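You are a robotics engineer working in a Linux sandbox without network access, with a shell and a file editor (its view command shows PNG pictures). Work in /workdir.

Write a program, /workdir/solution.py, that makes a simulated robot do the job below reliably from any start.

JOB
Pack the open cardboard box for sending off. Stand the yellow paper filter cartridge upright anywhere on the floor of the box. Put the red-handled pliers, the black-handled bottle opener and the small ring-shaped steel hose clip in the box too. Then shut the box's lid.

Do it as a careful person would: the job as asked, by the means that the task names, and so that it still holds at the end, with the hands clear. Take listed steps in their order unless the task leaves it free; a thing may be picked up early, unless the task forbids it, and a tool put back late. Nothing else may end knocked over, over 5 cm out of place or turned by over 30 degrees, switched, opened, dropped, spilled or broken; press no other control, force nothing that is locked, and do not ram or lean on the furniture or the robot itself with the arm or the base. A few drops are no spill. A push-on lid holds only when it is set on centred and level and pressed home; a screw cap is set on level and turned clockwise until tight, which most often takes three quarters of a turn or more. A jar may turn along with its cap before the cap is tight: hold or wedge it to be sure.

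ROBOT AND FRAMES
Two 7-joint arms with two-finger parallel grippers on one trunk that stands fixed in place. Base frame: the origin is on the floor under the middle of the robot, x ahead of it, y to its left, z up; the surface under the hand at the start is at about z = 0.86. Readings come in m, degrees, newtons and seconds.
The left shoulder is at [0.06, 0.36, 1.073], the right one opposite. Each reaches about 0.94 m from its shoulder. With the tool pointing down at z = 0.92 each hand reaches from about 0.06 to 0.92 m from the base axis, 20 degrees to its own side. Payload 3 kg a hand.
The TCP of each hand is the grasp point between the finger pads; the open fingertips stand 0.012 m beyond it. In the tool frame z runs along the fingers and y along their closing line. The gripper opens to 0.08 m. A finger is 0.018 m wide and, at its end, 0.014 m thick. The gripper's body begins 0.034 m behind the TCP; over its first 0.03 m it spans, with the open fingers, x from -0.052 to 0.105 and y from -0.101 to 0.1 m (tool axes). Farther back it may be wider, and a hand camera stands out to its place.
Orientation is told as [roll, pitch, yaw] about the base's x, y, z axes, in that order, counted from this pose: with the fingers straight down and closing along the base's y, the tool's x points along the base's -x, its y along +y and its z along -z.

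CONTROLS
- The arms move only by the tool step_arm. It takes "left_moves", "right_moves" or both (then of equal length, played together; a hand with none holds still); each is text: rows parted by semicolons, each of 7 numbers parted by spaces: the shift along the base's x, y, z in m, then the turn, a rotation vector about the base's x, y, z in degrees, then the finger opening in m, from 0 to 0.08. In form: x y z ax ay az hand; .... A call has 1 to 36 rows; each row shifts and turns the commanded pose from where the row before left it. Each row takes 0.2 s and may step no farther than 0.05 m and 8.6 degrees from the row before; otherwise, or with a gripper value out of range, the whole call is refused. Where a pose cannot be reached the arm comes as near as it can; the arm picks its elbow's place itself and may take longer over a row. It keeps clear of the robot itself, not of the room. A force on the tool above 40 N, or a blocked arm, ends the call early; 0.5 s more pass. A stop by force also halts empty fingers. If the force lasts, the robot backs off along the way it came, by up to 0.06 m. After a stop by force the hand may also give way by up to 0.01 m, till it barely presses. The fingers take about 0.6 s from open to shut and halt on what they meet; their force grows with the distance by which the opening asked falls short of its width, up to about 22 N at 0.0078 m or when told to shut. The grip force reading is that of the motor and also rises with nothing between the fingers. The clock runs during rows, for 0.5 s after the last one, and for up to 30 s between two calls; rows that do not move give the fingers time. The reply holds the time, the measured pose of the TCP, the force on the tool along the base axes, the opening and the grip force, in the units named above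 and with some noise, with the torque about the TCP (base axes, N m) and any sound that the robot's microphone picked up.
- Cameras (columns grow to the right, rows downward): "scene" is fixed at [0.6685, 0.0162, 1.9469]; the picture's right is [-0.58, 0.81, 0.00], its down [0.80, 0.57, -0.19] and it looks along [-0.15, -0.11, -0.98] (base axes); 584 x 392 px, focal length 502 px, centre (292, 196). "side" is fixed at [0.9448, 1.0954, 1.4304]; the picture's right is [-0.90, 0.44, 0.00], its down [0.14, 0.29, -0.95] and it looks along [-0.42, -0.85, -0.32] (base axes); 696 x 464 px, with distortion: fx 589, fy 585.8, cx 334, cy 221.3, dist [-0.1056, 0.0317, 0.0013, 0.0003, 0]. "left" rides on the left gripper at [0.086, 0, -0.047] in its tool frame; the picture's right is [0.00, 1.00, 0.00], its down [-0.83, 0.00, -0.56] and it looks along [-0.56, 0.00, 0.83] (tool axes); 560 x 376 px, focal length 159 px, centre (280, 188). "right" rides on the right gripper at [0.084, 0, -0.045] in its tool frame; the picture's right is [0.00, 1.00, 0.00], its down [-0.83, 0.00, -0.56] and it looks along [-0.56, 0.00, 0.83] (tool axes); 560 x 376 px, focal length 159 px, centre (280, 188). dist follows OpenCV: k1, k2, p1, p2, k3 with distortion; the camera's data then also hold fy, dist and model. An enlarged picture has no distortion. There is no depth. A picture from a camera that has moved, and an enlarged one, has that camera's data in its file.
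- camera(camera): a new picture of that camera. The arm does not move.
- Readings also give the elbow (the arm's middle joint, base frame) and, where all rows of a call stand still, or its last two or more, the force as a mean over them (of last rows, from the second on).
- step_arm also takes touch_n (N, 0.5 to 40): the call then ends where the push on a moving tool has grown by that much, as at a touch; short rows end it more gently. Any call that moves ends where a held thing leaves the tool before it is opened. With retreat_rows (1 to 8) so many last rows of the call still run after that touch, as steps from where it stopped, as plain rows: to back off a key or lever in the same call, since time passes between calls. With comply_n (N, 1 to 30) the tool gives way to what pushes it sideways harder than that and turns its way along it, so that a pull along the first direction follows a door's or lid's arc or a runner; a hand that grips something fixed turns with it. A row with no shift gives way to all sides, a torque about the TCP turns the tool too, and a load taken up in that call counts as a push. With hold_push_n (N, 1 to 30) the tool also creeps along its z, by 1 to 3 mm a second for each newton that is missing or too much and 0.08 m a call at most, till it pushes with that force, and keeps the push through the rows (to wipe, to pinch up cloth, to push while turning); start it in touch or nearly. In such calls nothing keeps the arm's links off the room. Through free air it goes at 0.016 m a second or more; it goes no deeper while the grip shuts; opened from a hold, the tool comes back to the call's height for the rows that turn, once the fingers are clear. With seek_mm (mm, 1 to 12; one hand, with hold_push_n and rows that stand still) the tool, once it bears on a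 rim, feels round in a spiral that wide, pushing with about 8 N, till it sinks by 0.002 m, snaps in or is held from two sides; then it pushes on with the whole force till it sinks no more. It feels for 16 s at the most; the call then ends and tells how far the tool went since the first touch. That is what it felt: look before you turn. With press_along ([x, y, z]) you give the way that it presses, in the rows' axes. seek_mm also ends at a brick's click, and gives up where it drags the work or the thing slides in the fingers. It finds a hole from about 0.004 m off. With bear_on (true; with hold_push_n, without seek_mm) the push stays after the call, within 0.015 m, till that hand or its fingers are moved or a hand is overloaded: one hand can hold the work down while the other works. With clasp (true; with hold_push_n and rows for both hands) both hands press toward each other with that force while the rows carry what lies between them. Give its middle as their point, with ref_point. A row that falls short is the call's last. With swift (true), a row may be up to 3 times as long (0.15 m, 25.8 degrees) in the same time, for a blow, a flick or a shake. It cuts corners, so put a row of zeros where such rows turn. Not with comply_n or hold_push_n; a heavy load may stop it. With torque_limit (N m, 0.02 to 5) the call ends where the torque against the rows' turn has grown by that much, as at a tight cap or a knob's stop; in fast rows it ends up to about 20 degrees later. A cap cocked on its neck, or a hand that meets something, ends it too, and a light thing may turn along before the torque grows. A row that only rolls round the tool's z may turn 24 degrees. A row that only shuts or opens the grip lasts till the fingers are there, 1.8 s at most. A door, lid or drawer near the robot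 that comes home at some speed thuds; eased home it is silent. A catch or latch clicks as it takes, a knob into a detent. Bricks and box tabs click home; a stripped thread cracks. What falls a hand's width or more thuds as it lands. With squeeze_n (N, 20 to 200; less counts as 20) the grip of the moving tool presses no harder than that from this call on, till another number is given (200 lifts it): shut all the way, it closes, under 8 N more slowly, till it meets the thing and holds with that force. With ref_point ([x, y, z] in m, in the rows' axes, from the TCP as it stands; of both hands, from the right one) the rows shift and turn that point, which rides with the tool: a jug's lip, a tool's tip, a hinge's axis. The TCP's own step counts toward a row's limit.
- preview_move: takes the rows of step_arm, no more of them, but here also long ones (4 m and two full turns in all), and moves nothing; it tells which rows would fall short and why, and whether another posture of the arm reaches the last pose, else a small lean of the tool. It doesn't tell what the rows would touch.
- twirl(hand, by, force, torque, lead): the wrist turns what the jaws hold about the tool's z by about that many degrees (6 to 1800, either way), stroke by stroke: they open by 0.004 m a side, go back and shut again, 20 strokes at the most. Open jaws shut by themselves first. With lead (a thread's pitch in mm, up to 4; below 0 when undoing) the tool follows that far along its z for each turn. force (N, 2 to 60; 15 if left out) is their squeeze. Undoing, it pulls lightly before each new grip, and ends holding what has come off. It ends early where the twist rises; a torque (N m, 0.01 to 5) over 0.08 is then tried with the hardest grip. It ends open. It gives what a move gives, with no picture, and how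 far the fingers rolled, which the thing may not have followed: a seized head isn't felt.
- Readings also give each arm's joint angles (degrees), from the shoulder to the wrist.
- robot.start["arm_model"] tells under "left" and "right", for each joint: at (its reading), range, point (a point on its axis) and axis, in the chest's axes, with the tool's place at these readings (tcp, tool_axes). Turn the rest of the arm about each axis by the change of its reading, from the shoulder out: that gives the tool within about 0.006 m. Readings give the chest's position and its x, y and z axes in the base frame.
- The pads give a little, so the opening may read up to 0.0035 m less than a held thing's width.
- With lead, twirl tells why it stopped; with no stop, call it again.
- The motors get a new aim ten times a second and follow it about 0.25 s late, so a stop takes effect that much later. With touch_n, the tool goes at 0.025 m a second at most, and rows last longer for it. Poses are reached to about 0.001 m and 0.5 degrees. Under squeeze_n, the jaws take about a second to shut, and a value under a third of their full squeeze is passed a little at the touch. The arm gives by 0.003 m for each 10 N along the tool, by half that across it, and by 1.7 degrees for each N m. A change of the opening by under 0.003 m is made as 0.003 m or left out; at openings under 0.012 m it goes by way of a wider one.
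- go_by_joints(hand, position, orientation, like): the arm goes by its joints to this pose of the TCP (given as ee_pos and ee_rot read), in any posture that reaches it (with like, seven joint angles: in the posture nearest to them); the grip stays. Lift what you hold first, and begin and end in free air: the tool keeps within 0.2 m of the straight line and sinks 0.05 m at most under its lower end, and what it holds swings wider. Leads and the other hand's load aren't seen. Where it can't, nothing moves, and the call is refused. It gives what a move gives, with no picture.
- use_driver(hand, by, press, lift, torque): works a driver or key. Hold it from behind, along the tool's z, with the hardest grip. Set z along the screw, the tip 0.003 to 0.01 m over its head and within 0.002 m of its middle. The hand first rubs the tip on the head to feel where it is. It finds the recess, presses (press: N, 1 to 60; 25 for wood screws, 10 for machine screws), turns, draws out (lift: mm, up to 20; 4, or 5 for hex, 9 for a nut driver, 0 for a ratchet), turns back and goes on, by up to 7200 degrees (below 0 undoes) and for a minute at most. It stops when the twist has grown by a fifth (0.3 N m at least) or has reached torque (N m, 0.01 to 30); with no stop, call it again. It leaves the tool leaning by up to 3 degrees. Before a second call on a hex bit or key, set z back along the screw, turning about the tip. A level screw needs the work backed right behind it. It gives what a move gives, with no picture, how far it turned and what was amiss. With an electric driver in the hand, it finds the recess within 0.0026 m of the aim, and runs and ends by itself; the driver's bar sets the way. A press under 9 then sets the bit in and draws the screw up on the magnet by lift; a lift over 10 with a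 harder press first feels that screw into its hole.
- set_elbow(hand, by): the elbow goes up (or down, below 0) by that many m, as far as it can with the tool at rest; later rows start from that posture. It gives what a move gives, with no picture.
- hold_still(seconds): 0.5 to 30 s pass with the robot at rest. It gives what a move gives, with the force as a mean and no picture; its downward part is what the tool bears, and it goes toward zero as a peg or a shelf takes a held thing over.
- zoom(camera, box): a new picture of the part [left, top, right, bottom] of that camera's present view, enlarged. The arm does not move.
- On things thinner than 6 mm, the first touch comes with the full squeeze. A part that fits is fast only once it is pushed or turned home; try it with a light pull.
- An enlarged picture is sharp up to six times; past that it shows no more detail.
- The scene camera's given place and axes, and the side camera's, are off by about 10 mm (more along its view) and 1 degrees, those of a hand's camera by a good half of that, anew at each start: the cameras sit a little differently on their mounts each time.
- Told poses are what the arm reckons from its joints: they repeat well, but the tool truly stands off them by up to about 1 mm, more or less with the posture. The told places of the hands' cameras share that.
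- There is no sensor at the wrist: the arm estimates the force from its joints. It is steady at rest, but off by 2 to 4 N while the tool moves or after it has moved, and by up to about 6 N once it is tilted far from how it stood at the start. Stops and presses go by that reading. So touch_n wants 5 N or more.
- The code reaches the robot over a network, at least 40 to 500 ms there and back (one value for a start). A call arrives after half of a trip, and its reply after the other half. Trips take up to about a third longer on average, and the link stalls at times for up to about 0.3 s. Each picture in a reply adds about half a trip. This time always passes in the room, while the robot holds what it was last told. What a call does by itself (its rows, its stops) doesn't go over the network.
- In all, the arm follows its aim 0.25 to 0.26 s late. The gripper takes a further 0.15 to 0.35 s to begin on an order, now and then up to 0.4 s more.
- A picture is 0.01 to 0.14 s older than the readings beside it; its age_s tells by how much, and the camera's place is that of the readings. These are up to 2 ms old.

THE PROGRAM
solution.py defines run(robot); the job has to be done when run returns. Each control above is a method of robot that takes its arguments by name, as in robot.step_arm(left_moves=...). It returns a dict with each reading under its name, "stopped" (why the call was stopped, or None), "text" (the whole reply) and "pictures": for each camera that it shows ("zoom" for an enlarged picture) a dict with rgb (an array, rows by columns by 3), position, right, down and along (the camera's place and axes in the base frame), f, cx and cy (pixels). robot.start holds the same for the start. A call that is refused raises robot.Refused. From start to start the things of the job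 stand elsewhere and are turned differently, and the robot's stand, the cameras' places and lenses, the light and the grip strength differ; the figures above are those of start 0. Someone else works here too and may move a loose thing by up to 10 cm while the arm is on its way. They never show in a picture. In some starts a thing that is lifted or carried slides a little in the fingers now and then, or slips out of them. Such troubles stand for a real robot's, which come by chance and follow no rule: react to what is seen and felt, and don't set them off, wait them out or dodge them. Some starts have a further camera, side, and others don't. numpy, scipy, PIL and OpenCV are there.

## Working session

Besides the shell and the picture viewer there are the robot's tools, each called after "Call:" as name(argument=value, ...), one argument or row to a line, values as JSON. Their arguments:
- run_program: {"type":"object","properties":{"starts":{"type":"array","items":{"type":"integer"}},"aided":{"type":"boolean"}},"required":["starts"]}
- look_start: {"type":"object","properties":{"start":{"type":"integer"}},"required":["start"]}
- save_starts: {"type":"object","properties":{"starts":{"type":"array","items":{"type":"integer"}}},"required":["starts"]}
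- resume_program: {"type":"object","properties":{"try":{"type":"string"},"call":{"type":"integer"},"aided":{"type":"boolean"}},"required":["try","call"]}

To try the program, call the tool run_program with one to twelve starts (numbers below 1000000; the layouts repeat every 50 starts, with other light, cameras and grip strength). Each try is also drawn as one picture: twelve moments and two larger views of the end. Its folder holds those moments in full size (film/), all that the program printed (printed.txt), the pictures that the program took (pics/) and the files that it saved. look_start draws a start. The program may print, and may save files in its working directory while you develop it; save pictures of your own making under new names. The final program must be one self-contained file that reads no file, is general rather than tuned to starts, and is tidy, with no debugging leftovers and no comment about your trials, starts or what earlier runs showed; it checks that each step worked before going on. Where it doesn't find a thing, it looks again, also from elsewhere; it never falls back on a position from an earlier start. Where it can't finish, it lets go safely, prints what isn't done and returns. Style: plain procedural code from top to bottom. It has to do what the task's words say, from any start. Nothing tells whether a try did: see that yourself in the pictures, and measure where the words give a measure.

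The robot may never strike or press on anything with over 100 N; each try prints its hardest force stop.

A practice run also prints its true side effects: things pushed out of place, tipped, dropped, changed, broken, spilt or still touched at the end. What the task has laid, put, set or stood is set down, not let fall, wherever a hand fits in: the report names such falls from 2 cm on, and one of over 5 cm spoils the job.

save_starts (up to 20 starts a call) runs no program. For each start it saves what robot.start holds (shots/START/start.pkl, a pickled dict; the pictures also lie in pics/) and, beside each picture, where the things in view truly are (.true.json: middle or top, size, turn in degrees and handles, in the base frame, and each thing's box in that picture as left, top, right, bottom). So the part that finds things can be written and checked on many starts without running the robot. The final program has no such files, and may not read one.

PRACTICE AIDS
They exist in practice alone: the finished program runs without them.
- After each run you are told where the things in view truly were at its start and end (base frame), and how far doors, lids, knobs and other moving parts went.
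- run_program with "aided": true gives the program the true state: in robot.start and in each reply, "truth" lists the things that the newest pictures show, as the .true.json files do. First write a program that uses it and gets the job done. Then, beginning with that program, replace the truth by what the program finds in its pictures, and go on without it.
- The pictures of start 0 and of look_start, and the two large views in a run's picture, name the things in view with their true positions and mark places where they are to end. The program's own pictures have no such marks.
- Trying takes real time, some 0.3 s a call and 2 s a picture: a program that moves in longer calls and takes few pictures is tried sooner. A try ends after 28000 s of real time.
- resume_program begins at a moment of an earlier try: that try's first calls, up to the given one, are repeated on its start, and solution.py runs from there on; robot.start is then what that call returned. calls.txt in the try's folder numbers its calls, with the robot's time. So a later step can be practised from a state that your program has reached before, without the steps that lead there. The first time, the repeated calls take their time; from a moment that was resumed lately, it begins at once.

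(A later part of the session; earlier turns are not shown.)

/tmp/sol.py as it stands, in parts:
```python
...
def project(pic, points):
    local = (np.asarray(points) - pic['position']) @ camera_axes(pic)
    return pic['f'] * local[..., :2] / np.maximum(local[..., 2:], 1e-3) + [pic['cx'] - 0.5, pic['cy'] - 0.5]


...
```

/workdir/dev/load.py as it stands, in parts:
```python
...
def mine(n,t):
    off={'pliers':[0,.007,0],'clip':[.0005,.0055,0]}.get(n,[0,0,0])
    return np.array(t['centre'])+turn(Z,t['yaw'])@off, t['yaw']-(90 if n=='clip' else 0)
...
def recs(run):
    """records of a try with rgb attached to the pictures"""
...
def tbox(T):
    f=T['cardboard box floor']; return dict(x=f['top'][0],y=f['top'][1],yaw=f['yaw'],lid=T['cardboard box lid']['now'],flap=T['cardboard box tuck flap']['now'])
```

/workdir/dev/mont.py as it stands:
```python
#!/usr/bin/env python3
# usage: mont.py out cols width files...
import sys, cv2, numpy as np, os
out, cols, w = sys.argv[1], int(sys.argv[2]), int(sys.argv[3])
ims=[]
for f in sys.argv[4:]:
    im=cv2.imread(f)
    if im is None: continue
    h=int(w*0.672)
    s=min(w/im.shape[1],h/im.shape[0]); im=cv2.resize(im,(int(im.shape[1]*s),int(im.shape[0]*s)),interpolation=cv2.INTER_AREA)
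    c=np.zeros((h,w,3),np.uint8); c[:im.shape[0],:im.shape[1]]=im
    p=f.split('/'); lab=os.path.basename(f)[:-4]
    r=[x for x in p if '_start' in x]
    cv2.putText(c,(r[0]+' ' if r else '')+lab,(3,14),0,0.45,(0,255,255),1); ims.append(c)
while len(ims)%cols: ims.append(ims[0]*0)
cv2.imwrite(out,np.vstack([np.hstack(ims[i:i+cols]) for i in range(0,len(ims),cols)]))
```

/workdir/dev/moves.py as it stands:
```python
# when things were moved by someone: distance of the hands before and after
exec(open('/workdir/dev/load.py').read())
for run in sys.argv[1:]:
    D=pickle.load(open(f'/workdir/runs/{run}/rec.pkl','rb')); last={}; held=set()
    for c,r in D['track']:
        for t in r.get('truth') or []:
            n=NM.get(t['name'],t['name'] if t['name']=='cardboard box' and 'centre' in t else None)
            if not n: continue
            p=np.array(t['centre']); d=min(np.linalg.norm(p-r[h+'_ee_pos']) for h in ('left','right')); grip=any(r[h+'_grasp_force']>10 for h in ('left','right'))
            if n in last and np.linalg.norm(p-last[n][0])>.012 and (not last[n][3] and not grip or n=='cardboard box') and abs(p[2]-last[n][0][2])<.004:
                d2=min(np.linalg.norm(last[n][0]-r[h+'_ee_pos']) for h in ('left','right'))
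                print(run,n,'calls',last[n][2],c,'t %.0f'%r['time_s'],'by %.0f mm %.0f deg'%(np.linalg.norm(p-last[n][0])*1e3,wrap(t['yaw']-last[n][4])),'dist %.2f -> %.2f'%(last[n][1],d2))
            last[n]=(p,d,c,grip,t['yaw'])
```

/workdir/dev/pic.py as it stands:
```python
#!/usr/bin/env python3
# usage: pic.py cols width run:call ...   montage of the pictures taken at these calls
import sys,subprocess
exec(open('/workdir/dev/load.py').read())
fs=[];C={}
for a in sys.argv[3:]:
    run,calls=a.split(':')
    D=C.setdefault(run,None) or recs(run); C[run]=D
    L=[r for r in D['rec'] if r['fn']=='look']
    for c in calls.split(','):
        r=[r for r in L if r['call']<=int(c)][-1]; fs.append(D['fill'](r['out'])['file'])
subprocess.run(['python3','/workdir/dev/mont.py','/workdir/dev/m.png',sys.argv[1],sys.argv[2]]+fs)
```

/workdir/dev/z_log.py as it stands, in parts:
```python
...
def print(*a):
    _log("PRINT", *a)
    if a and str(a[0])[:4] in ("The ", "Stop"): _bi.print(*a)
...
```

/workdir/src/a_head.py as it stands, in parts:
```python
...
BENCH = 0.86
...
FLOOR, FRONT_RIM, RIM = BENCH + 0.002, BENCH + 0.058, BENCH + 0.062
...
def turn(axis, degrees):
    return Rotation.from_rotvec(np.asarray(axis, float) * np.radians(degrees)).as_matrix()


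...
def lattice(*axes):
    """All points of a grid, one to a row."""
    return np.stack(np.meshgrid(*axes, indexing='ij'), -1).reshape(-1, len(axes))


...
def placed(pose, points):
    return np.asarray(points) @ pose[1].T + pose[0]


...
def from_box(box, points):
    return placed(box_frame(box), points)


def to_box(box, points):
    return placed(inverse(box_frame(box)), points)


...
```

```bash
cd /workdir && ls runs/012_start0 && for s in 0 2 3; do echo == $s; head -c 4200 runs/012_start$s/log.txt | cut -c1-200; done
```

```text
calls.txt
film
film.png
log.txt
pics
printed.txt
rec.pkl
solution.py
== 0
[23 16s] mounting_error [ 5.4  1.7 -1.5  5.7  6.2 -6.4] n 158
[46 41s] mounting_error [ -1.8   1.5 -16.4  10.9   0.8   1.7] n 221
[46 41s] refine_box box 0.913 lid 129.8 flap 58 err [ 0.3 -0.8] 0.3 true lid 130.1 flap 59.0 front 0.0 at 0.551 -0.223 -143.0
[46 41s] on_bench filter 0.88 err [ 0.9 -0.7] -0 tilt 0
[46 41s] on_bench pliers 0.95 err [0.6 0.5] 0 tilt 1
[46 41s] on_bench opener 0.77 err [-0.1  1.4] -2 tilt 0
[46 41s] on_bench clip 0.89 err [-0.9  0.8] 2 tilt 0
[52 69s] refine_box box 0.970 lid 129.5 flap 61 err [-0.6  0.8] 0.1 true lid 130.1 flap 59.0 front 0.0 at 0.551 -0.223 -143.0
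[55 83s] on_bench none
[62 96s] on_bench filter 0.70 err [ 1. -1.] -0 tilt 0
[68 110s] approach filter right direct True cost 0.4 lean 25 open 0.078
[70 113s] STOPPED stopped in row 7 (right hand): the force on the tool changed by as much as was asked; the commanded pose now lies on the row's line, as far along as t
[70 113s] PRINT the fingers met something on their way to the filter
[75 117s] on_bench filter 0.84 err [-0.9 -0.4] -0 tilt 0
[78 122s] on_bench none
[83 133s] on_bench filter 0.63 err [1.3 0.5] -0 tilt 0
[83 133s] PRINT what seemed to be the filter is something else
[86 134s] on_bench filter 0.69 err [ 0.1 -0.2] -0 tilt 0
[91 147s] on_bench none
[96 158s] on_bench filter 0.65 err [0.9 0.6] -0 tilt 0
[96 158s] PRINT what seemed to be the filter is something else
[99 159s] on_bench filter 0.68 err [0.6 0.7] -0 tilt 0
[104 174s] on_bench none
[109 186s] on_bench filter 0.68 err [0.2 1. ] -0 tilt 0
[113 198s] approach filter right direct True cost 0.4 lean 25 open 0.078
[120 210s]   held filter off [-1  0 -7] yaw -0 tilt 1 op 0.043 z 1.009
[121 210s] refine_box box 0.978 lid 129.5 flap 61 err [-0.1 -0.4] 0.3 true lid 130.1 flap 59.0 front 0.0 at 0.551 -0.223 -143.0
[123 212s]   held filter off [-1  0 -7] yaw -0 tilt 1 op 0.043 z 0.978
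[125 215s]   held filter off [ 0  0 -7] yaw -0 tilt 1 op 0.043 z 0.921
[127 216s] STOPPED stopped in row 4 (right hand): the force on the tool changed by as much as was asked; the commanded pose now lies on the row's line, as far along as t
[127 216s]   held filter off [-1  1 -7] yaw -0 tilt 0 op 0.043 z 0.916
[130 220s] release f[63 22 25]/86/t0 lid 130.1 flap 59.0 front -0.0
[133 224s] refine_box box 0.968 lid 129.5 flap 61 err [-0.1  0. ] 0.3 true lid 130.1 flap 59.0 front -0.0 at 0.551 -0.223 -143.0
[133 224s] in_box filter 1.00 err [0.7 0. ] 0 tilt 0
[138 233s] on_bench pliers 0.89 err [ 2.1 -1.3] 0 tilt 1
[140 234s] approach pliers left direct True cost 1.2 lean 0 open 0.080
[147 247s]   held pliers off [-4 -1 -3] yaw -2 tilt 13 op 0.0475 z 0.995
[148 247s] refine_box box 0.789 lid 129.5 flap 61 err [-0.2 -1.6] 0.5 true lid 130.1 flap 59.0 front -0.0 at 0.551 -0.223 -143.0
[148 247s] PRINT the box is not as it was last seen
[150 252s]   held pliers off [-4 -1 -2] yaw -0 tilt 11 op 0.0475 z 0.946
[152 253s]   held pliers off [-5  0 -2] yaw -0 tilt 11 op 0.0475 z 0.946
[154 256s]   held pliers off [-5 -1 -3] yaw 0 tilt 9 op 0.0475 z 0.888
[156 258s] STOPPED stopped in row 5 (left hand): the force on the tool changed by as much as was asked; the commanded pose now lies on the row's line, as far along as th
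[156 258s]   held pliers off [-5 -1 -2] yaw 0 tilt 3 op 0.0475 z 0.878
[159 261s] release f[63 22 25]/86/t0 lid 130.1 flap 59.0 front -0.0
[182 278s] refine_box box 0.960 lid 131.1 flap 61 err [-0.4 -0.7] 0.3 true lid 130.1 flap 59.0 front -0.0 at 0.551 -0.223 -143.0
[188 291s] refine_box box 0.974 lid 129.9 flap 62 err [-0.6  0.3] 0.1 true lid 130.1 flap 59.0 front -0.0 at 0.551 -0.223 -143.0
[193 300s] on_bench pliers 0.89 err [ 1.8 -1.8] -0 tilt 1
[195 302s] approach pliers left direct True cost 1.1 lean 0 open 0.080
[202 314s]   held pliers off [-5  0 -4] yaw -2 tilt 16 op 0.0475 z 0.996
[203 314s] refine_box box 0.687 lid 129.9 flap 62 err [  7.7 -16.8] -8.8 true lid 130.1 flap 59.0 front -0.0 at 0.551 -0.223 -143.0
[203 314s] PRINT the box is not as it was last seen
[205 319s]   held pliers off [-5 -1 -4] yaw -1 tilt 13 op 0.0475 z 0.947
[207 320s]   held pliers off [-5 -1 -4] yaw 0 tilt 13 op 0.0475 z 0.946
[209 323s]   held pliers off [-5 -1 -3] yaw 0 tilt 8 op 0.0475 z 0.888
[211 3
== 2
[23 20s] mounting_error [  1.   -0.2   1.8 -15.   -2.6  -4.7] n 129
[46 52s] mounting_error [ 4.   1.3 -0.9 -3.5  2.7  7.3] n 157
[46 52s] refine_box box 0.961 lid 130.2 flap 56 err [ 0.1 -0.2] 0.5 true lid 130.1 flap 59.0 front 0.0 at 0.576 -0.176 94.0
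[46 52s] on_bench filter 0.94 err [-1.8 -0.6] -0 tilt 0
[46 52s] on_bench pliers 0.96 err [-0.  -0.3] -0 tilt 1
[46 52s] on_bench opener 0.72 err [-3.7  1.2] -1 tilt 0
[46 52s] on_bench opener 0.70 err [-1.7  1.3] 2 tilt 0
[46 52s] on_bench opener 0.68 err [-2.8 -0. ] -2 tilt 0
[46 52s] on_bench opener 0.70 err [-0.7  1.2] 2 tilt 0
[46 52s] on_bench clip 0.84 err [-0.8 -0. ] -4 tilt 0
[52 88s] refine_box box 0.972 lid 130.5 flap 59 err [ 0.4 -0.5] 0.5 true lid 130.1 flap 59.0 front 0.0 at 0.576 -0.176 94.0
[55 101s] on_bench none
[60 113s] on_bench filter 0.80 err [ 0.  -0.3] -0 tilt 0
[64 125s] approach filter right direct True cost 0.3 lean 25 open 0.078
[72 138s] refine_box box 0.970 lid 130.5 flap 59 err [-0.1 -0.3] 0.3 true lid 130.1 flap 59.0 front 0.0 at 0.576 -0.176 94.0
[78 147s] STOPPED stopped in row 5 (right hand): the force on the tool changed by as much as was asked; the commanded pose now lies on the row's line, as far along as t
[81 151s] release f[-64  21  25]/-111/t0 lid 130.2 flap 59.0 front 0.0
[84 154s] refine_box box 0.980 lid 130.5 flap 59 err [ 0.2 -0.2] 0.3 true lid 130.2 flap 59.0 front 0.0 at 0.576 -0.176 94.0
[84 154s] in_box filter 1.00 err [-0.6  0.3] 0 tilt 0
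[96 176s] on_bench pliers 0.93 err [-0.9 -2.2] -0 tilt 1
[98 178s] approach pliers left direct False cost 2.6 lean 0 open 0.080
[114 203s] release f[-64  21  25]/-111/t0 lid 130.2 flap 59.0 front 0.0
[119 217s] on_bench pliers 0.90 err [-1.7  2.7] -0 tilt 1
[121 220s] approach pliers right direct True cost 1.0 lean 0 open 0.080
[129 232s] refine_box box 0.980 lid 130.5 flap 59 err [-0.4 -0.3] 0.2 true lid 130.2 flap 59.0 front 0.0 at 0.576 -0.176 94.0
[138 244s] release f[-64  22  25]/-111/t0 p[-2 -9  8]/-149/t1 lid 131.9 flap 59.0 front 0.0
[141 249s] refine_box box 0.974 lid 130.5 flap 59 err [0.7 0.7] 0.7 true lid 131.9 flap 59.0 front 0.0 at 0.576 -0.176 94.0
[141 249s] in_box filter 1.00 err [-0.2  0.2] 0 tilt 0
[141 249s] in_box pliers 0.93 err [0.3 0.8] 0 tilt 1
[153 268s] on_bench opener 0.81 err [-1.7  0.2] -2 tilt 0
[155 270s] approach opener left direct False cost 3.1 lean 0 open 0.055
[162 281s] STOPPED stopped in row 9 (left hand): the held thing left the tool; the commanded pose is now the measured one
[162 281s] heard: thud
[162 281s]   held opener off [ -2  -1 -76] yaw -0 tilt 14 op 0.0 z 0.954
[162 281s] PRINT the opener slipped out of the fingers
[165 284s] on_bench opener 0.66 err [-3.   0.7] 1 tilt 18
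[170 297s] on_bench opener 0.81 err [-2.4 -0.4] 0 tilt 18
[172 299s] approach opener right direct True cost 1.6 lean 0 open 0.055
[180 315s] refine_box box 0.944 lid 130.5 flap 59 err [1.5 1.5] 0.9 true lid 131.9 flap 59.0 front 0.0 at 0.576 -0.176 94.0
[189 327s] release f[-64  22  25]/-111/t0 p[-2 -9  8]/-149/t1 o[ 45 -26  14]/-159/t19 lid 131.9 flap 59.0 front 0.0
[192 331s] refine_box box 0.978 lid 130.5 flap 59 err [0.6 0.4] 0.7 true lid 131.9 flap 59.0 front 0.0 at 0.576 -0.176 94.0
[192 331s] in_box filter 1.00 err [0.1 0.2] 0 tilt 0
[192 331s] in_box pliers 0.86 err [0.8 0.7] 0 tilt 1
[192 331s] in_box opener 0.66 err [0.5 0.6] -4 tilt 19
[195 342s] on_bench clip 0.81 err [-0.1 -0.4] 9 tilt 0
[197 345s] approach clip right direct True cost 1.9 lean 28 open 0.079
[202 354s]   held clip off [-10   1   0] yaw -0 tilt 1 op 0.039 z 0.941
[204 360s]   held clip off [-11   1  -1] yaw -0 tilt 2 op 0.039 z 0.998
[205 360s] refine_box box 0.965 lid 130.5 flap 59 err [0.7 2. ] 0.7 true lid 131.9 flap 59.0 front 0.0 at 0.576 -0.176 94.0
[207 364s]   held clip off [-10   0   0] yaw -0 tilt 2 op 0.039 z 0.968
[209 367s]   held clip off [-10   1   0] yaw -0 tilt 2 op 0.039 z 0.909
[211 369s]   held clip off [-10   1  -1] yaw -0 tilt 2 op 0.039 z 0.896
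[214 373s] release f[-64  22  25]/-111/t0 p[-2 -9  8]/-149/t1 o[ 45 -26  14]/-159/t19 c[28 30 20]/124/t35 lid 131.9 flap 59.0 front 0.0
[217 376s] refine_box box 0.978 lid 130.5 flap 59 err [0.7 0.8] 0.7 true lid 131.9 flap 59.0 fr
== 3
[23 20s] mounting_error [-0.1  0.9 -9.  15.6  4.7  9.4] n 204
[46 56s] mounting_error [ 4.  -1.4 10.6  7.5 -3.3  3.1] n 337
[46 56s] refine_box box 0.944 lid 129.4 flap 67 err [-0.7  1.3] 0.2 true lid 130.1 flap 59.0 front 0.0 at 0.527 -0.339 149.0
[46 56s] on_bench filter 0.58 err [-0.4  0.6] 0 tilt 0
[46 56s] on_bench filter 0.91 err [-1.1 -1. ] 0 tilt 0
[46 56s] on_bench pliers 0.95 err [-1.2  0.1] -0 tilt 1
[46 56s] on_bench opener 0.65 err [-2.6 -0.1] 1 tilt 0
[46 56s] on_bench opener 0.78 err [-1.5 -1.2] 0 tilt 0
[46 56s] on_bench clip 0.55 err [-0.2  0.4] -2 tilt 0
[46 56s] on_bench clip 0.87 err [-0.2 -0.6] 6 tilt 0
[52 85s] refine_box box 0.967 lid 130.1 flap 58 err [-0.  -0.2] 0.5 true lid 130.1 flap 59.0 front 0.0 at 0.527 -0.339 149.0
[55 97s] on_bench none
[60 109s] on_bench filter 0.75 err [ 0.5 -0.5] 0 tilt 0
[64 122s] approach filter right direct True cost 0.3 lean 25 open 0.078
[72 134s] refine_box box 0.977 lid 130.1 flap 58 err [0.3 0.7] 0.5 true lid 130.1 flap 59.0 front 0.0 at 0.527 -0.339 149.0
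[81 147s] release f[63 23 25]/45/t0 lid 130.1 flap 59.0 front 0.0
[84 150s] refine_box box 0.983 lid 130.1 flap 58 err [ 0.2 -0.5] 0.5 true lid 130.1 flap 59.0 front 0.0 at 0.527 -0.339 149.0
[84 150s] in_box filter 1.00 err [ 0.7 -0.4] 0 tilt 0
[96 170s] on_bench pliers 0.91 err [-2.  -3.6] -0 tilt 1
[98 172s] approach pliers left direct False cost 2.7 lean 0 open 0.080
[103 181s]   held pliers off [4 0 0] yaw -0 tilt 1 op 0.0484 z 0.946
[107 187s]   held pliers off [ 4 -1 -1] yaw -0 tilt 1 op 0.0485 z 0.946
[109 190s]   held pliers off [ 4 -1  0] yaw -0 tilt 1 op 0.0485 z 0.888
[111 193s]   held pliers off [ 4 -1  0] yaw -1 tilt 1 op 0.0485 z 0.876
[114 197s] release f[63 23 25]/45/t0 lid 130.1 flap 59.0 front 0.0
[119 209s] on_bench pliers 0.91 err [-0.3  2.5] -1 tilt 1
[121 212s] approach pliers right direct True cost 1.1 lean 0 open 0.080
[128 225s]   held pliers off [-3  0 -2] yaw 0 tilt 7 op 0.0476 z 0.995
[129 225s] refine_box box 0.954 lid 130.1 flap 58 err [0.1 0.3] 0.9 true lid 130.1 flap 59.0 front 0.0 at 0.527 -0.339 149.0
[131 228s]   held pliers off [-3 -1 -2] yaw -0 tilt 7 op 0.0476 z 0.966
[133 231s]   held pliers off [-3 -1 -1] yaw -0 tilt 7 op 0.0476 z 0.907
[138 238s] release f[64 22 25]/44/t0 p[-3 -6  8]/-30/t1 lid 130.6 flap 59.0 front 0.0
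[141 243s] refine_box box 0.973 lid 130.1 flap 58 err [-0.1 -0.2] -0.6 true lid 130.6 flap 59.0 front 0.0 at 0.527 -0.339 150.0
[141 243s] in_box filter 1.00 err [ 1.  -0.9] 0 tilt 0
[141 243s] in_box pliers 0.93 err [ 0.2 -0.5] -0 tilt 1
[153 262s] on_bench opener 0.76 err [-3.4  0.9] 4 tilt 0
[163 277s] on_bench opener 0.71 err [-0.9  0.9] 0 tilt 0
[165 280s] approach opener left direct False cost 3.0 lean 0 open 0.055
[181 303s] release f[64 22 25]/44/t0 p[-3 -6  8]/-30/t1 lid 130.6 flap 59.0 front 0.0
[186 316s] on_bench opener 0.70 err [-1.4 -1.1] -0 tilt 0
[188 318s] approach opener right direct True cost 1.5 lean 0 open 0.055
[196 335s] refine_box box 0.937 lid 130.1 flap 58 err [ 1.3 -0.2] -0.5 true lid 130.6 flap 59.0 front 0.0 at 0.527 -0.339 150.0
[205 348s] release f[64 22 25]/44/t0 p[-3 -6  8]/-30/t1 o[-42 -30  14]/-18/t38 lid 130.6 flap 59.0 front 0.0
[208 351s] refine_box box 0.976 lid 130.1 flap 58 err [0.1 0.2] -0.7 true lid 130.6 flap 59.0 front 0.0 at 0.527 -0.339 150.0
[208 351s] in_box filter 1.00 err [ 0.3 -0.6] 0 tilt 0
[208 351s] in_box pliers 0.88 err [-0.1 -0.4] -1 tilt 1
[208 351s] in_box opener 0.68 err [-2.7  0.4] 4 tilt 38
[211 362s] on_bench clip 0.81 err [ 0.6 -0.6] 7 tilt 0
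[213 365s] approach clip right direct True cost 1.1 lean 28 open 0.079
[221 379s] refine_box box 0.970 lid 130.1 flap 58 err [0.3 1.1] -0.5 true lid 130.6 flap 59.0 front 0.0 at 0.527 -0.339 150.0
[230 392s] release f[64 22 25]/44/t0 p[-3 -6  8]/-30/t1 o[-42 -30  14]/-18/t38 c[-31  17  16]/130/t30 lid 130.6 flap 59.0 front 0.0
[233 397s] refine_box box 0.964 lid 130.1 flap 58 err [ 0.2 -0.2] -0.6 true lid 130.6 flap 59.0 front 0.0 at 0.527 -0.339 150.0
[233 397s] in_box filter 1.00 err [ 0.5 -0.7] 0 tilt 0
[233 397s] in_box pliers 0.78 err [-0.  -0.4] -1 tilt 1
[233 397s] in_box opener 0.69 err [-2.6  0.5] 4 tilt 38
[233 397s] in_box clip 0.24 err [-30
```

```bash
cd /workdir && cat > dev/l1.py <<'E'
exec(open('/workdir/dev/load.py').read())
# list first in-box clip pictures for each start
out=[]
for s in range(12):
    D=recs(f'012_start{s}')
    R=[r for r in D['rec'] if r['fn']=='in_box' and r['args'][0]=='clip']
    T=[r for r in R if 'clip' in r['truth'] and np.abs(to_box(tbox(r['truth']),r['truth']['clip']['centre'])[:2]).max()<.12]
    print(s,len(R),len(T),[(r['call'],round(r['out']['score'],2)) for r in T[:3]], T and (to_box(tbox(T[0]['truth']),T[0]['truth']['clip']['centre'])*1e3, T[0]['truth']['clip']['tilt']))
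    if T: out.append(f"012_start{s}:{T[0]['call']}")
print(' '.join(out))
E
python3 dev/l1.py
```

```text
0 1 1 [(838, 0.26)] (array([-21.6,  11.2, 876. ]), 31)
1 3 3 [(184, 0.54), (190, 0.56), (215, 0.57)] (array([ 27.3,   8.1, 882. ]), 1)
2 24 24 [(217, 0.28), (223, 0.27), (335, 0.29)] (array([ 25.5,  35.3, 882. ]), 35)
3 18 18 [(233, 0.24), (239, 0.24), (376, 0.24)] (array([-34.5,  21.7, 878. ]), 30)
4 16 16 [(280, 0.46), (286, 0.47), (398, 0.49)] (array([ 22.5,  12. , 882. ]), 1)
5 20 20 [(198, 0.46), (204, 0.48), (341, 0.43)] (array([-23.3,  18.9, 880. ]), 29)
6 1 1 [(225, 0.67)] (array([-31.3,  18. , 881. ]), 8)
7 16 16 [(292, 0.5), (298, 0.51), (410, 0.51)] (array([ 27.3,  10.9, 882. ]), 1)
8 0 0 [] []
9 0 0 [] []
10 17 17 [(179, 0.24), (185, 0.24), (322, 0.24)] (array([-22.8,  13.4, 876. ]), 30)
11 6 6 [(173, 0.4), (179, 0.4), (291, 0.39)] (array([ 23.4,  21.3, 882. ]), 1)
012_start0:838 012_start1:184 012_start2:217 012_start3:233 012_start4:280 012_start5:198 012_start6:225 012_start7:292 012_start10:179 012_start11:173
```

```bash
cd /workdir && python3 dev/pic.py 3 600 012_start0:838 012_start1:184 012_start2:217 012_start3:233 012_start4:280 012_start5:198 012_start7:292 012_start10:179 012_start11:173
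```

```text
(no output)
```

View /workdir/dev/m.png

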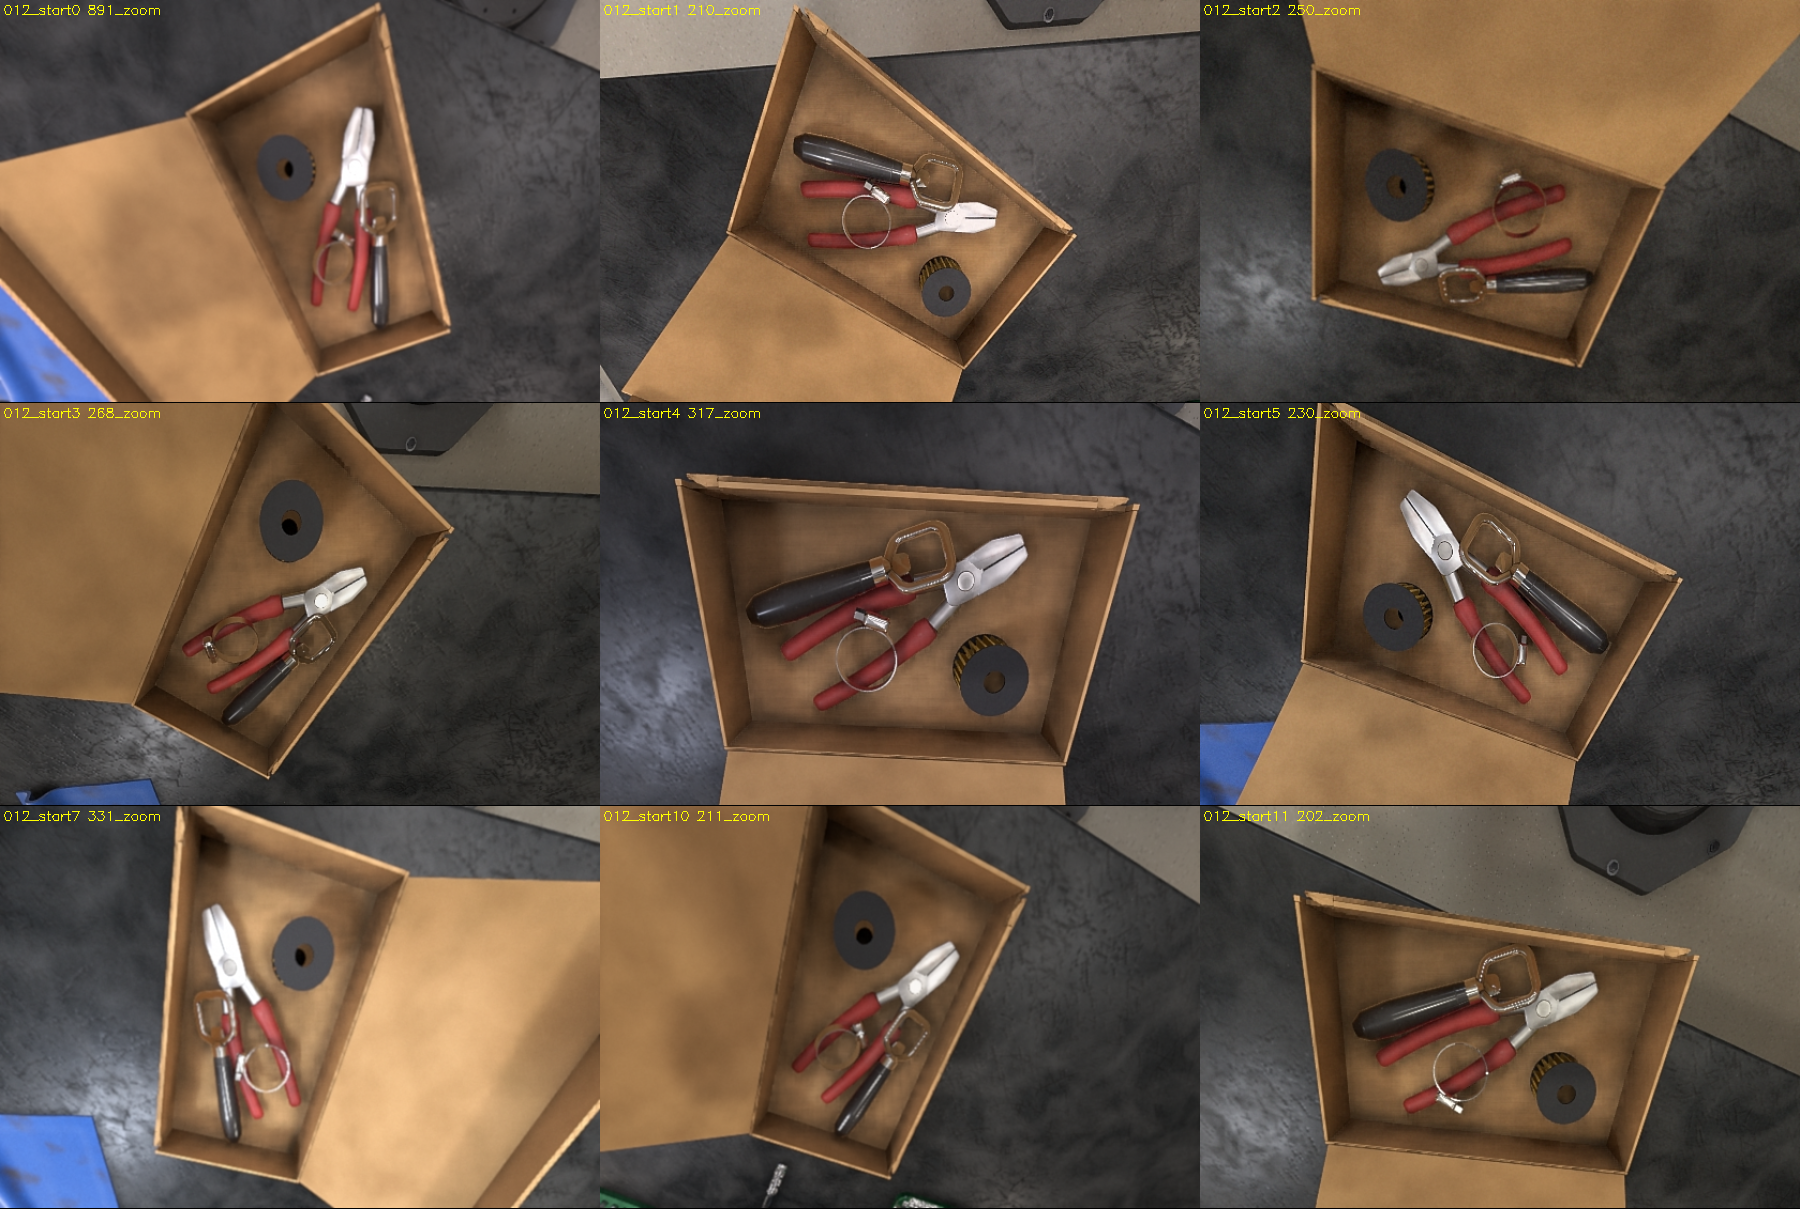

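```bash
cd /workdir && cat > dev/t_wb.py <<'E'
exec(open('/workdir/dev/load.py').read())
np.set_printoptions(precision=2)
def med(pic,pts):
    px=np.round(project(pic,pts)).astype(int); h,w=pic['rgb'].shape[:2]
    ok=((px>=0)&(px<[w,h])).all(1); px=px[ok]
    return pic['rgb'][px[:,1],px[:,0]].astype(float)
for s in range(12):
    D=recs(f'012_start{s}'); L=[r for r in D['rec'] if r['fn']=='look']
    T=L[29]['truth']; b=tbox(T)
    for hand in ('left','right'):
        P=[D['fill'](r['out']) for r in L[:30] if r['out']['hand']==hand]
        W=[p for p in P if p['f']<170]
        bench=np.vstack([med(p,lattice(np.arange(.5,.72,.004),np.arange(-.45,.45,.004),[BENCH])) for p in W])
        ch=np.log((bench[:,[0,2]]+3)/(bench[:,[1]]+3))
        m=np.median(ch,0)
        for _ in range(3): m=np.mean(ch[np.linalg.norm(ch-m,axis=1)<.15],0)
        g=np.exp([m[0],0,m[1]])
        card=np.vstack([med(p,from_box(b,lattice(np.arange(-.09,.09,.005),np.arange(-.05,.05,.005),[FLOOR]))) for p in W])
        card=np.median(card,0)
        c,y=mine('pliers',T['pliers'])
        red=np.vstack([med(p,placed((c,turn(Z,y)),lattice(np.arange(-.07,-.03,.003),[-.021,.021],[.004]))) for p in P if p['f']>200]+[np.zeros((0,3))])
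        red=np.median(red,0) if len(red) else np.ones(3)
        print(s,hand[0],'bench',np.median(bench,0),'g',g,'card',card,(card/g)/(card/g)[0],'red',red,(red/g)/(red/g)[0])
E
python3 dev/t_wb.py
```

```text
0 l bench [95. 72. 56.] g [1.26 1.   0.88] card [217. 135.  80.] [1.   0.79 0.53] red [238.  87.  73.] [1.   0.46 0.44]
0 r bench [69. 64. 62.] g [1.05 1.   1.01] card [188.5 140.   97. ] [1.   0.78 0.53] red [51. 36. 36.] [1.   0.74 0.73]
1 l bench [77. 75. 72.] g [1.   1.   1.01] card [206. 158. 112.] [1.   0.77 0.54] red [185.   70.   64.5] [1.   0.38 0.35]
1 r bench [60. 56. 54.] g [1.05 1.   0.98] card [181. 135.  92.] [1.   0.78 0.54] red [222.   89.5  84.5] [1.   0.42 0.4 ]
2 l bench [72. 67. 61.] g [1.02 1.   0.98] card [201. 152. 100.] [1.   0.78 0.52] red [147.   61.5  57.5] [1.   0.43 0.41]
2 r bench [51. 47. 41.] g [1.05 1.   0.93] card [162. 120.  76.] [1.   0.77 0.53] red [125.5  52.   46.5] [1.   0.43 0.41]
3 l bench [59. 55. 51.] g [1.04 1.   0.99] card [147.5 108.   72. ] [1.   0.76 0.51] red [46. 39. 37.] [1.   0.88 0.85]
3 r bench [43. 41. 37.] g [1.03 1.   0.95] card [152. 115.  75.] [1.   0.78 0.53] red [141.5  49.   43.5] [1.   0.36 0.33]
4 l bench [54. 53. 53.] g [1.   1.   1.05] card [159. 123.  88.] [1.   0.77 0.52] red [165.  66.  66.] [1.   0.4  0.38]
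4 r bench [49. 47. 46.] g [1.02 1.   1.04] card [152. 115.  82.] [1.   0.77 0.53] red [166.   59.   58.5] [1.   0.36 0.34]
5 l bench [60. 59. 56.] g [1.   1.   1.02] card [170. 132.  93.] [1.   0.77 0.54] red [135.5  56.5  55. ] [1.   0.42 0.4 ]
5 r bench [47. 46. 44.] g [1.01 1.   1.  ] card [164. 125.  86.] [1.   0.77 0.53] red [1. 1. 1.] [1.   1.01 1.01]
6 l bench [65. 63. 58.] g [1.01 1.   1.  ] card [188. 145. 100.] [1.   0.78 0.54] red [172.  78.  76.] [1.   0.46 0.45]
6 r bench [45. 44. 42.] g [1.   1.   1.01] card [150. 116.  79.] [1.   0.78 0.53] red [69.5 24.  24. ] [1.   0.35 0.34]
7 l bench [79. 74. 72.] g [1.01 1.   1.01] card [91. 67. 42.] [1.   0.74 0.46] red [201.  76.  72.] [1.   0.38 0.36]
7 r bench [85. 83. 78.] g [1.   1.   1.01] card [238. 189. 137.] [1.   0.79 0.57] red [239.   97.5  93. ] [1.   0.41 0.39]
8 l bench [59. 59. 59.] g [0.98 1.   1.07] card [169. 133.  97.] [1.   0.77 0.52] red [161.  69.  70.] [1.   0.42 0.4 ]
8 r bench [50. 52. 54.] g [0.93 1.   1.07] card [157. 129.  94.] [1.   0.77 0.52] red [25. 27. 29.] [1.   1.01 1.01]
9 l bench [70. 63. 61.] g [1.06 1.   1.  ] card [75. 51. 31.] [1.   0.72 0.44] red [48.  42.5 43. ] [1.   0.94 0.95]
9 r bench [63. 61. 60.] g [1.   1.   1.04] card [191. 149. 108.] [1.   0.78 0.54] red [1. 1. 1.] [1.   1.   0.96]
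10 l bench [85. 73. 65.] g [1.04 1.   0.98] card [194. 146.  98.] [1.   0.78 0.54] red [179.  68.  63.] [1.   0.39 0.37]
10 r bench [55. 53. 49.] g [1.03 1.   0.97] card [169. 129.  87.] [1.   0.78 0.54] red [162.  58.  53.] [1.   0.37 0.34]
11 l bench [73. 70. 67.] g [0.98 1.   1.01] card [192. 153. 106.] [1.   0.78 0.53] red [153.   69.   67.5] [1.   0.44 0.43]
11 r bench [65. 61. 53.] g [1.02 1.   0.95] card [187. 143.  93.] [1.   0.78 0.54] red [1. 1. 1.] [1.   1.02 1.08]
```

```bash
cd /workdir && python3 dev/pic.py 3 600 012_start0:148,203 012_start8:112,115 012_start0:55 012_start2:55
```

```text
(no output)
```

View /workdir/dev/m.png

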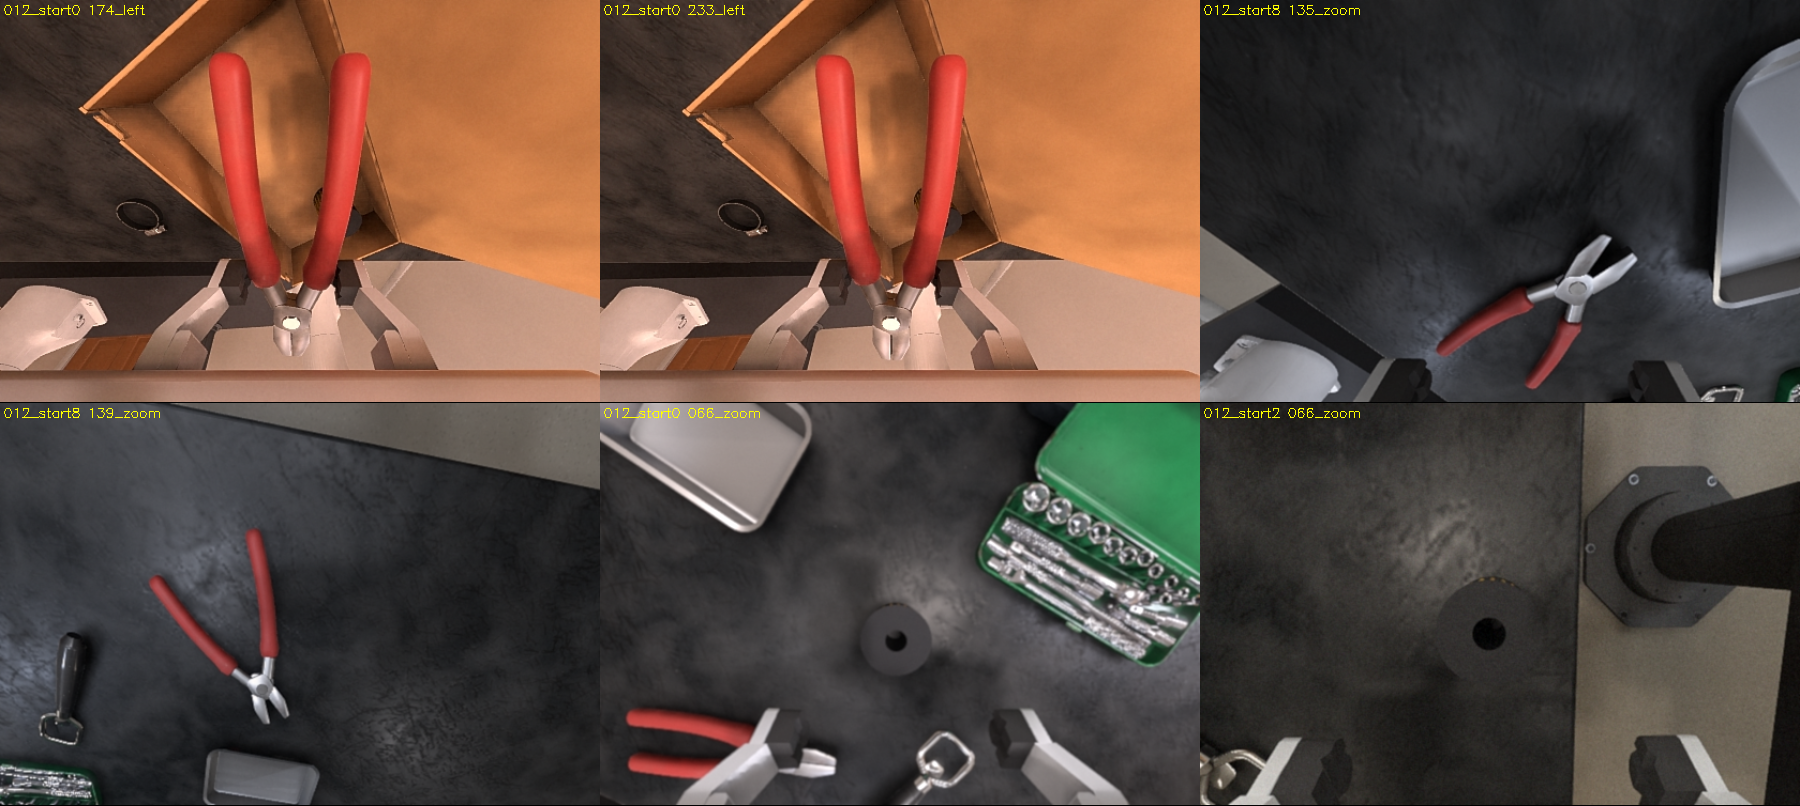

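```bash
cd /workdir && sed -n 14,32p runs/012_start8/log.txt | cut -c1-170; python3 - <<'E'
exec(open('/workdir/dev/load.py').read())
D=pickle.load(open('/workdir/runs/012_start8/rec.pkl','rb'))
for c,r in D['track']:
    if 95<c<115:
        print(c,r['left_ee_pos'],r['left_ee_rot'],r['left_contact_force'],r['right_ee_pos'],[ {k:v for k,v in t.items() if k not in('box',)} for t in r.get('truth',[]) if 'pliers' in t['name']])
E
grep -n "force on the tool\b" runs/012_start0/log.txt runs/012_start6/log.txt | grep -v "as much as" | cut -c1-200; grep -h STOPPED runs/012_start*/log.txt | sed 's/.*row [0-9]* //' | cut -c1-90 | sort | uniq -c
```

```text
[64 130s] approach filter right direct True cost 0.4 lean 25 open 0.078
[72 146s] refine_box box 0.951 lid 127.9 flap 63 err [0.6 4.7] 0.2 true lid 130.1 flap 59.0 front 0.0 at 0.568 -0.17 113.0
[81 160s] release f[63 26 25]/128/t0 lid 130.2 flap 59.0 front -0.0
[84 163s] refine_box box 0.924 lid 127.9 flap 63 err [1.2 2.4] 0.1 true lid 130.2 flap 59.0 front -0.0 at 0.568 -0.17 113.0
[84 163s] in_box filter 0.99 err [-0.4  2. ] 0 tilt 0
[96 187s] on_bench pliers 0.92 err [-1.3 -3. ] 0 tilt 1
[98 190s] approach pliers left direct False cost 2.7 lean 0 open 0.080
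[100 194s] STOPPED stopped in row 8 (left hand): the force on the tool changed by as much as was asked; the commanded pose now lies on the row's line, as far along as th
[100 194s] PRINT the fingers met something on their way to the pliers
[112 216s] on_bench pliers 0.37 err [-32.  -79.6] 178 tilt 1
[115 224s] on_bench pliers 0.44 err [-10.5  17.7] -22 tilt 1
[120 233s] refine_box box 0.927 lid 127.9 flap 63 err [1.7 2.5] 0.4 true lid 130.2 flap 59.0 front -0.0 at 0.568 -0.17 113.0
[120 233s] in_box pliers 0.00 err [-168.4 -702.7] -41 tilt 1
[182 318s] on_bench pliers 0.46 err [1.3 3.9] 1 tilt 1
[226 385s] PRINT the pliers was not found
[231 396s] on_bench pliers 0.44 err [-10.5  17.3] -22 tilt 1
[236 406s] refine_box box 0.924 lid 127.9 flap 63 err [1.4 1.9] 0.3 true lid 130.2 flap 59.0 front -0.0 at 0.568 -0.17 113.0
[236 406s] in_box pliers 0.00 err [-167.7 -702.7] -41 tilt 1
[298 492s] on_bench pliers 0.45 err [-1.  0.] -0 tilt 1
98 [0.6064, 0.4462, 0.946] [0.1, 0.1, -115.7] [0.4, 0.5, -4.2] [0.3998, -0.559, 1.2497] [{'name': 'pliers', 'centre': [0.612, 0.441, 0.868], 'size': [0.173, 0.04, 0.016], 'yaw': 64.0, 'tilt': 1, 'foot_top_z': [0.858, 0.877], 'handles': [[0.588, 0.408, 0.867]]}]
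100 [0.6074, 0.4455, 0.882] [0.2, 0.0, -115.6] [-1.0, 1.5, -2.6] [0.3998, -0.5591, 1.2497] [{'name': 'pliers', 'centre': [0.598, 0.388, 0.868], 'size': [0.173, 0.04, 0.016], 'yaw': 41.0, 'tilt': 2, 'foot_top_z': [0.857, 0.88], 'handles': [[0.563, 0.367, 0.87]]}]
102 [0.6052, 0.4457, 0.946] [0.1, 0.1, -115.7] [1.3, -0.4, -4.4] [0.3998, -0.559, 1.2498] [{'name': 'pliers', 'centre': [0.598, 0.388, 0.868], 'size': [0.173, 0.04, 0.016], 'yaw': 41.0, 'tilt': 1, 'foot_top_z': [0.858, 0.877], 'handles': [[0.562, 0.367, 0.867]]}]
104 [0.5512, 0.0719, 1.2711] [-0.2, -0.2, -0.1] [-1.0, 0.2, -2.1] [0.3996, -0.5589, 1.2499] [{'name': 'pliers', 'centre': [0.598, 0.388, 0.868], 'size': [0.173, 0.04, 0.016], 'yaw': 41.0, 'tilt': 1, 'foot_top_z': [0.858, 0.877], 'handles': [[0.562, 0.367, 0.867]]}]
111 [0.6052, 0.4458, 0.9461] [-0.1, 0.1, -115.7] [-0.2, 1.7, -2.1] [0.3995, -0.5591, 1.2498] [{'name': 'pliers', 'centre': [0.598, 0.388, 0.868], 'size': [0.173, 0.04, 0.016], 'yaw': 41.0, 'tilt': 1, 'foot_top_z': [0.858, 0.877], 'handles': [[0.562, 0.367, 0.867]]}]
114 [0.5713, 0.4378, 1.141] [0.3, -0.1, 8.5] [-0.9, 1.0, -2.3] [0.3997, -0.559, 1.2498] [{'name': 'pliers', 'centre': [0.598, 0.388, 0.868], 'size': [0.173, 0.04, 0.016], 'yaw': 41.0, 'tilt': 1, 'foot_top_z': [0.858, 0.877], 'handles': [[0.562, 0.367, 0.867]]}]
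runs/012_start0/log.txt:172:[777 1016s] STOPPED stopped in row 1 (right hand): the force on the tool passed its limit at 40 N (the readings are from after the stop); the commanded pose is now the me
runs/012_start6/log.txt:32:[143 196s] STOPPED stopped in row 5 (right hand): the force on the tool passed its limit at 40 N (the readings are from after the stop); the commanded pose is now the me
runs/012_start6/log.txt:65:[253 344s] push_along stopped in row 13 (right hand): the force on the tool change [-0.0001  0.0635  1.0747] f[60 21 25]/-123/t0 p[-1 -8  8]/-28/t1 o[-41 -32  14]/-17/t38 c[
      7 (left hand): the force on the tool changed by as much as was asked; the commanded pose now
      9 (left hand): the held thing left the tool; the commanded pose is now the measured one
     17 (right hand): the force on the tool changed by as much as was asked; the commanded pose no
      2 (right hand): the force on the tool passed its limit at 40 N (the readings are from after 
      4 (right hand): the held thing left the tool; the commanded pose is now the measured one
```

```bash
cd /workdir && python3 - <<'E'
exec(open('/workdir/dev/load.py').read())
for s in range(12):
    D=pickle.load(open(f'/workdir/runs/012_start{s}/rec.pkl','rb'))
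    for c,r in D['track']:
        for h in ('left','right'):
            f=np.linalg.norm(r[h+'_contact_force'])
            if f>14: print(s,c,h,np.round(r[h+'_contact_force'],0),r[h+'_ee_pos'],(r['stopped'] or '')[:70])
E
python3 dev/moves.py 012_start{0,1,2,3,4,5,6,7,8,9,10,11}
```

```text
0 776 right [-12.  -1.  17.] [0.5415, -0.2155, 0.8952] 
1 128 right [-4. -1. 14.] [0.5367, -0.3736, 0.8951] 
9 319 right [-15.  -2.  19.] [0.5975, -0.2868, 0.8952] 
012_start0 filter calls 68 70 t 113 by 75 mm 1 deg dist 0.09 -> 0.04
012_start3 opener calls 145 152 t 262 by 25 mm 2 deg dist 0.46 -> 0.08
012_start3 opener calls 152 155 t 269 by 25 mm 1 deg dist 0.08 -> 0.46
012_start5 filter calls 57 59 t 103 by 70 mm 0 deg dist 0.09 -> 0.02
012_start8 pliers calls 98 100 t 194 by 55 mm -23 deg dist 0.08 -> 0.02
```

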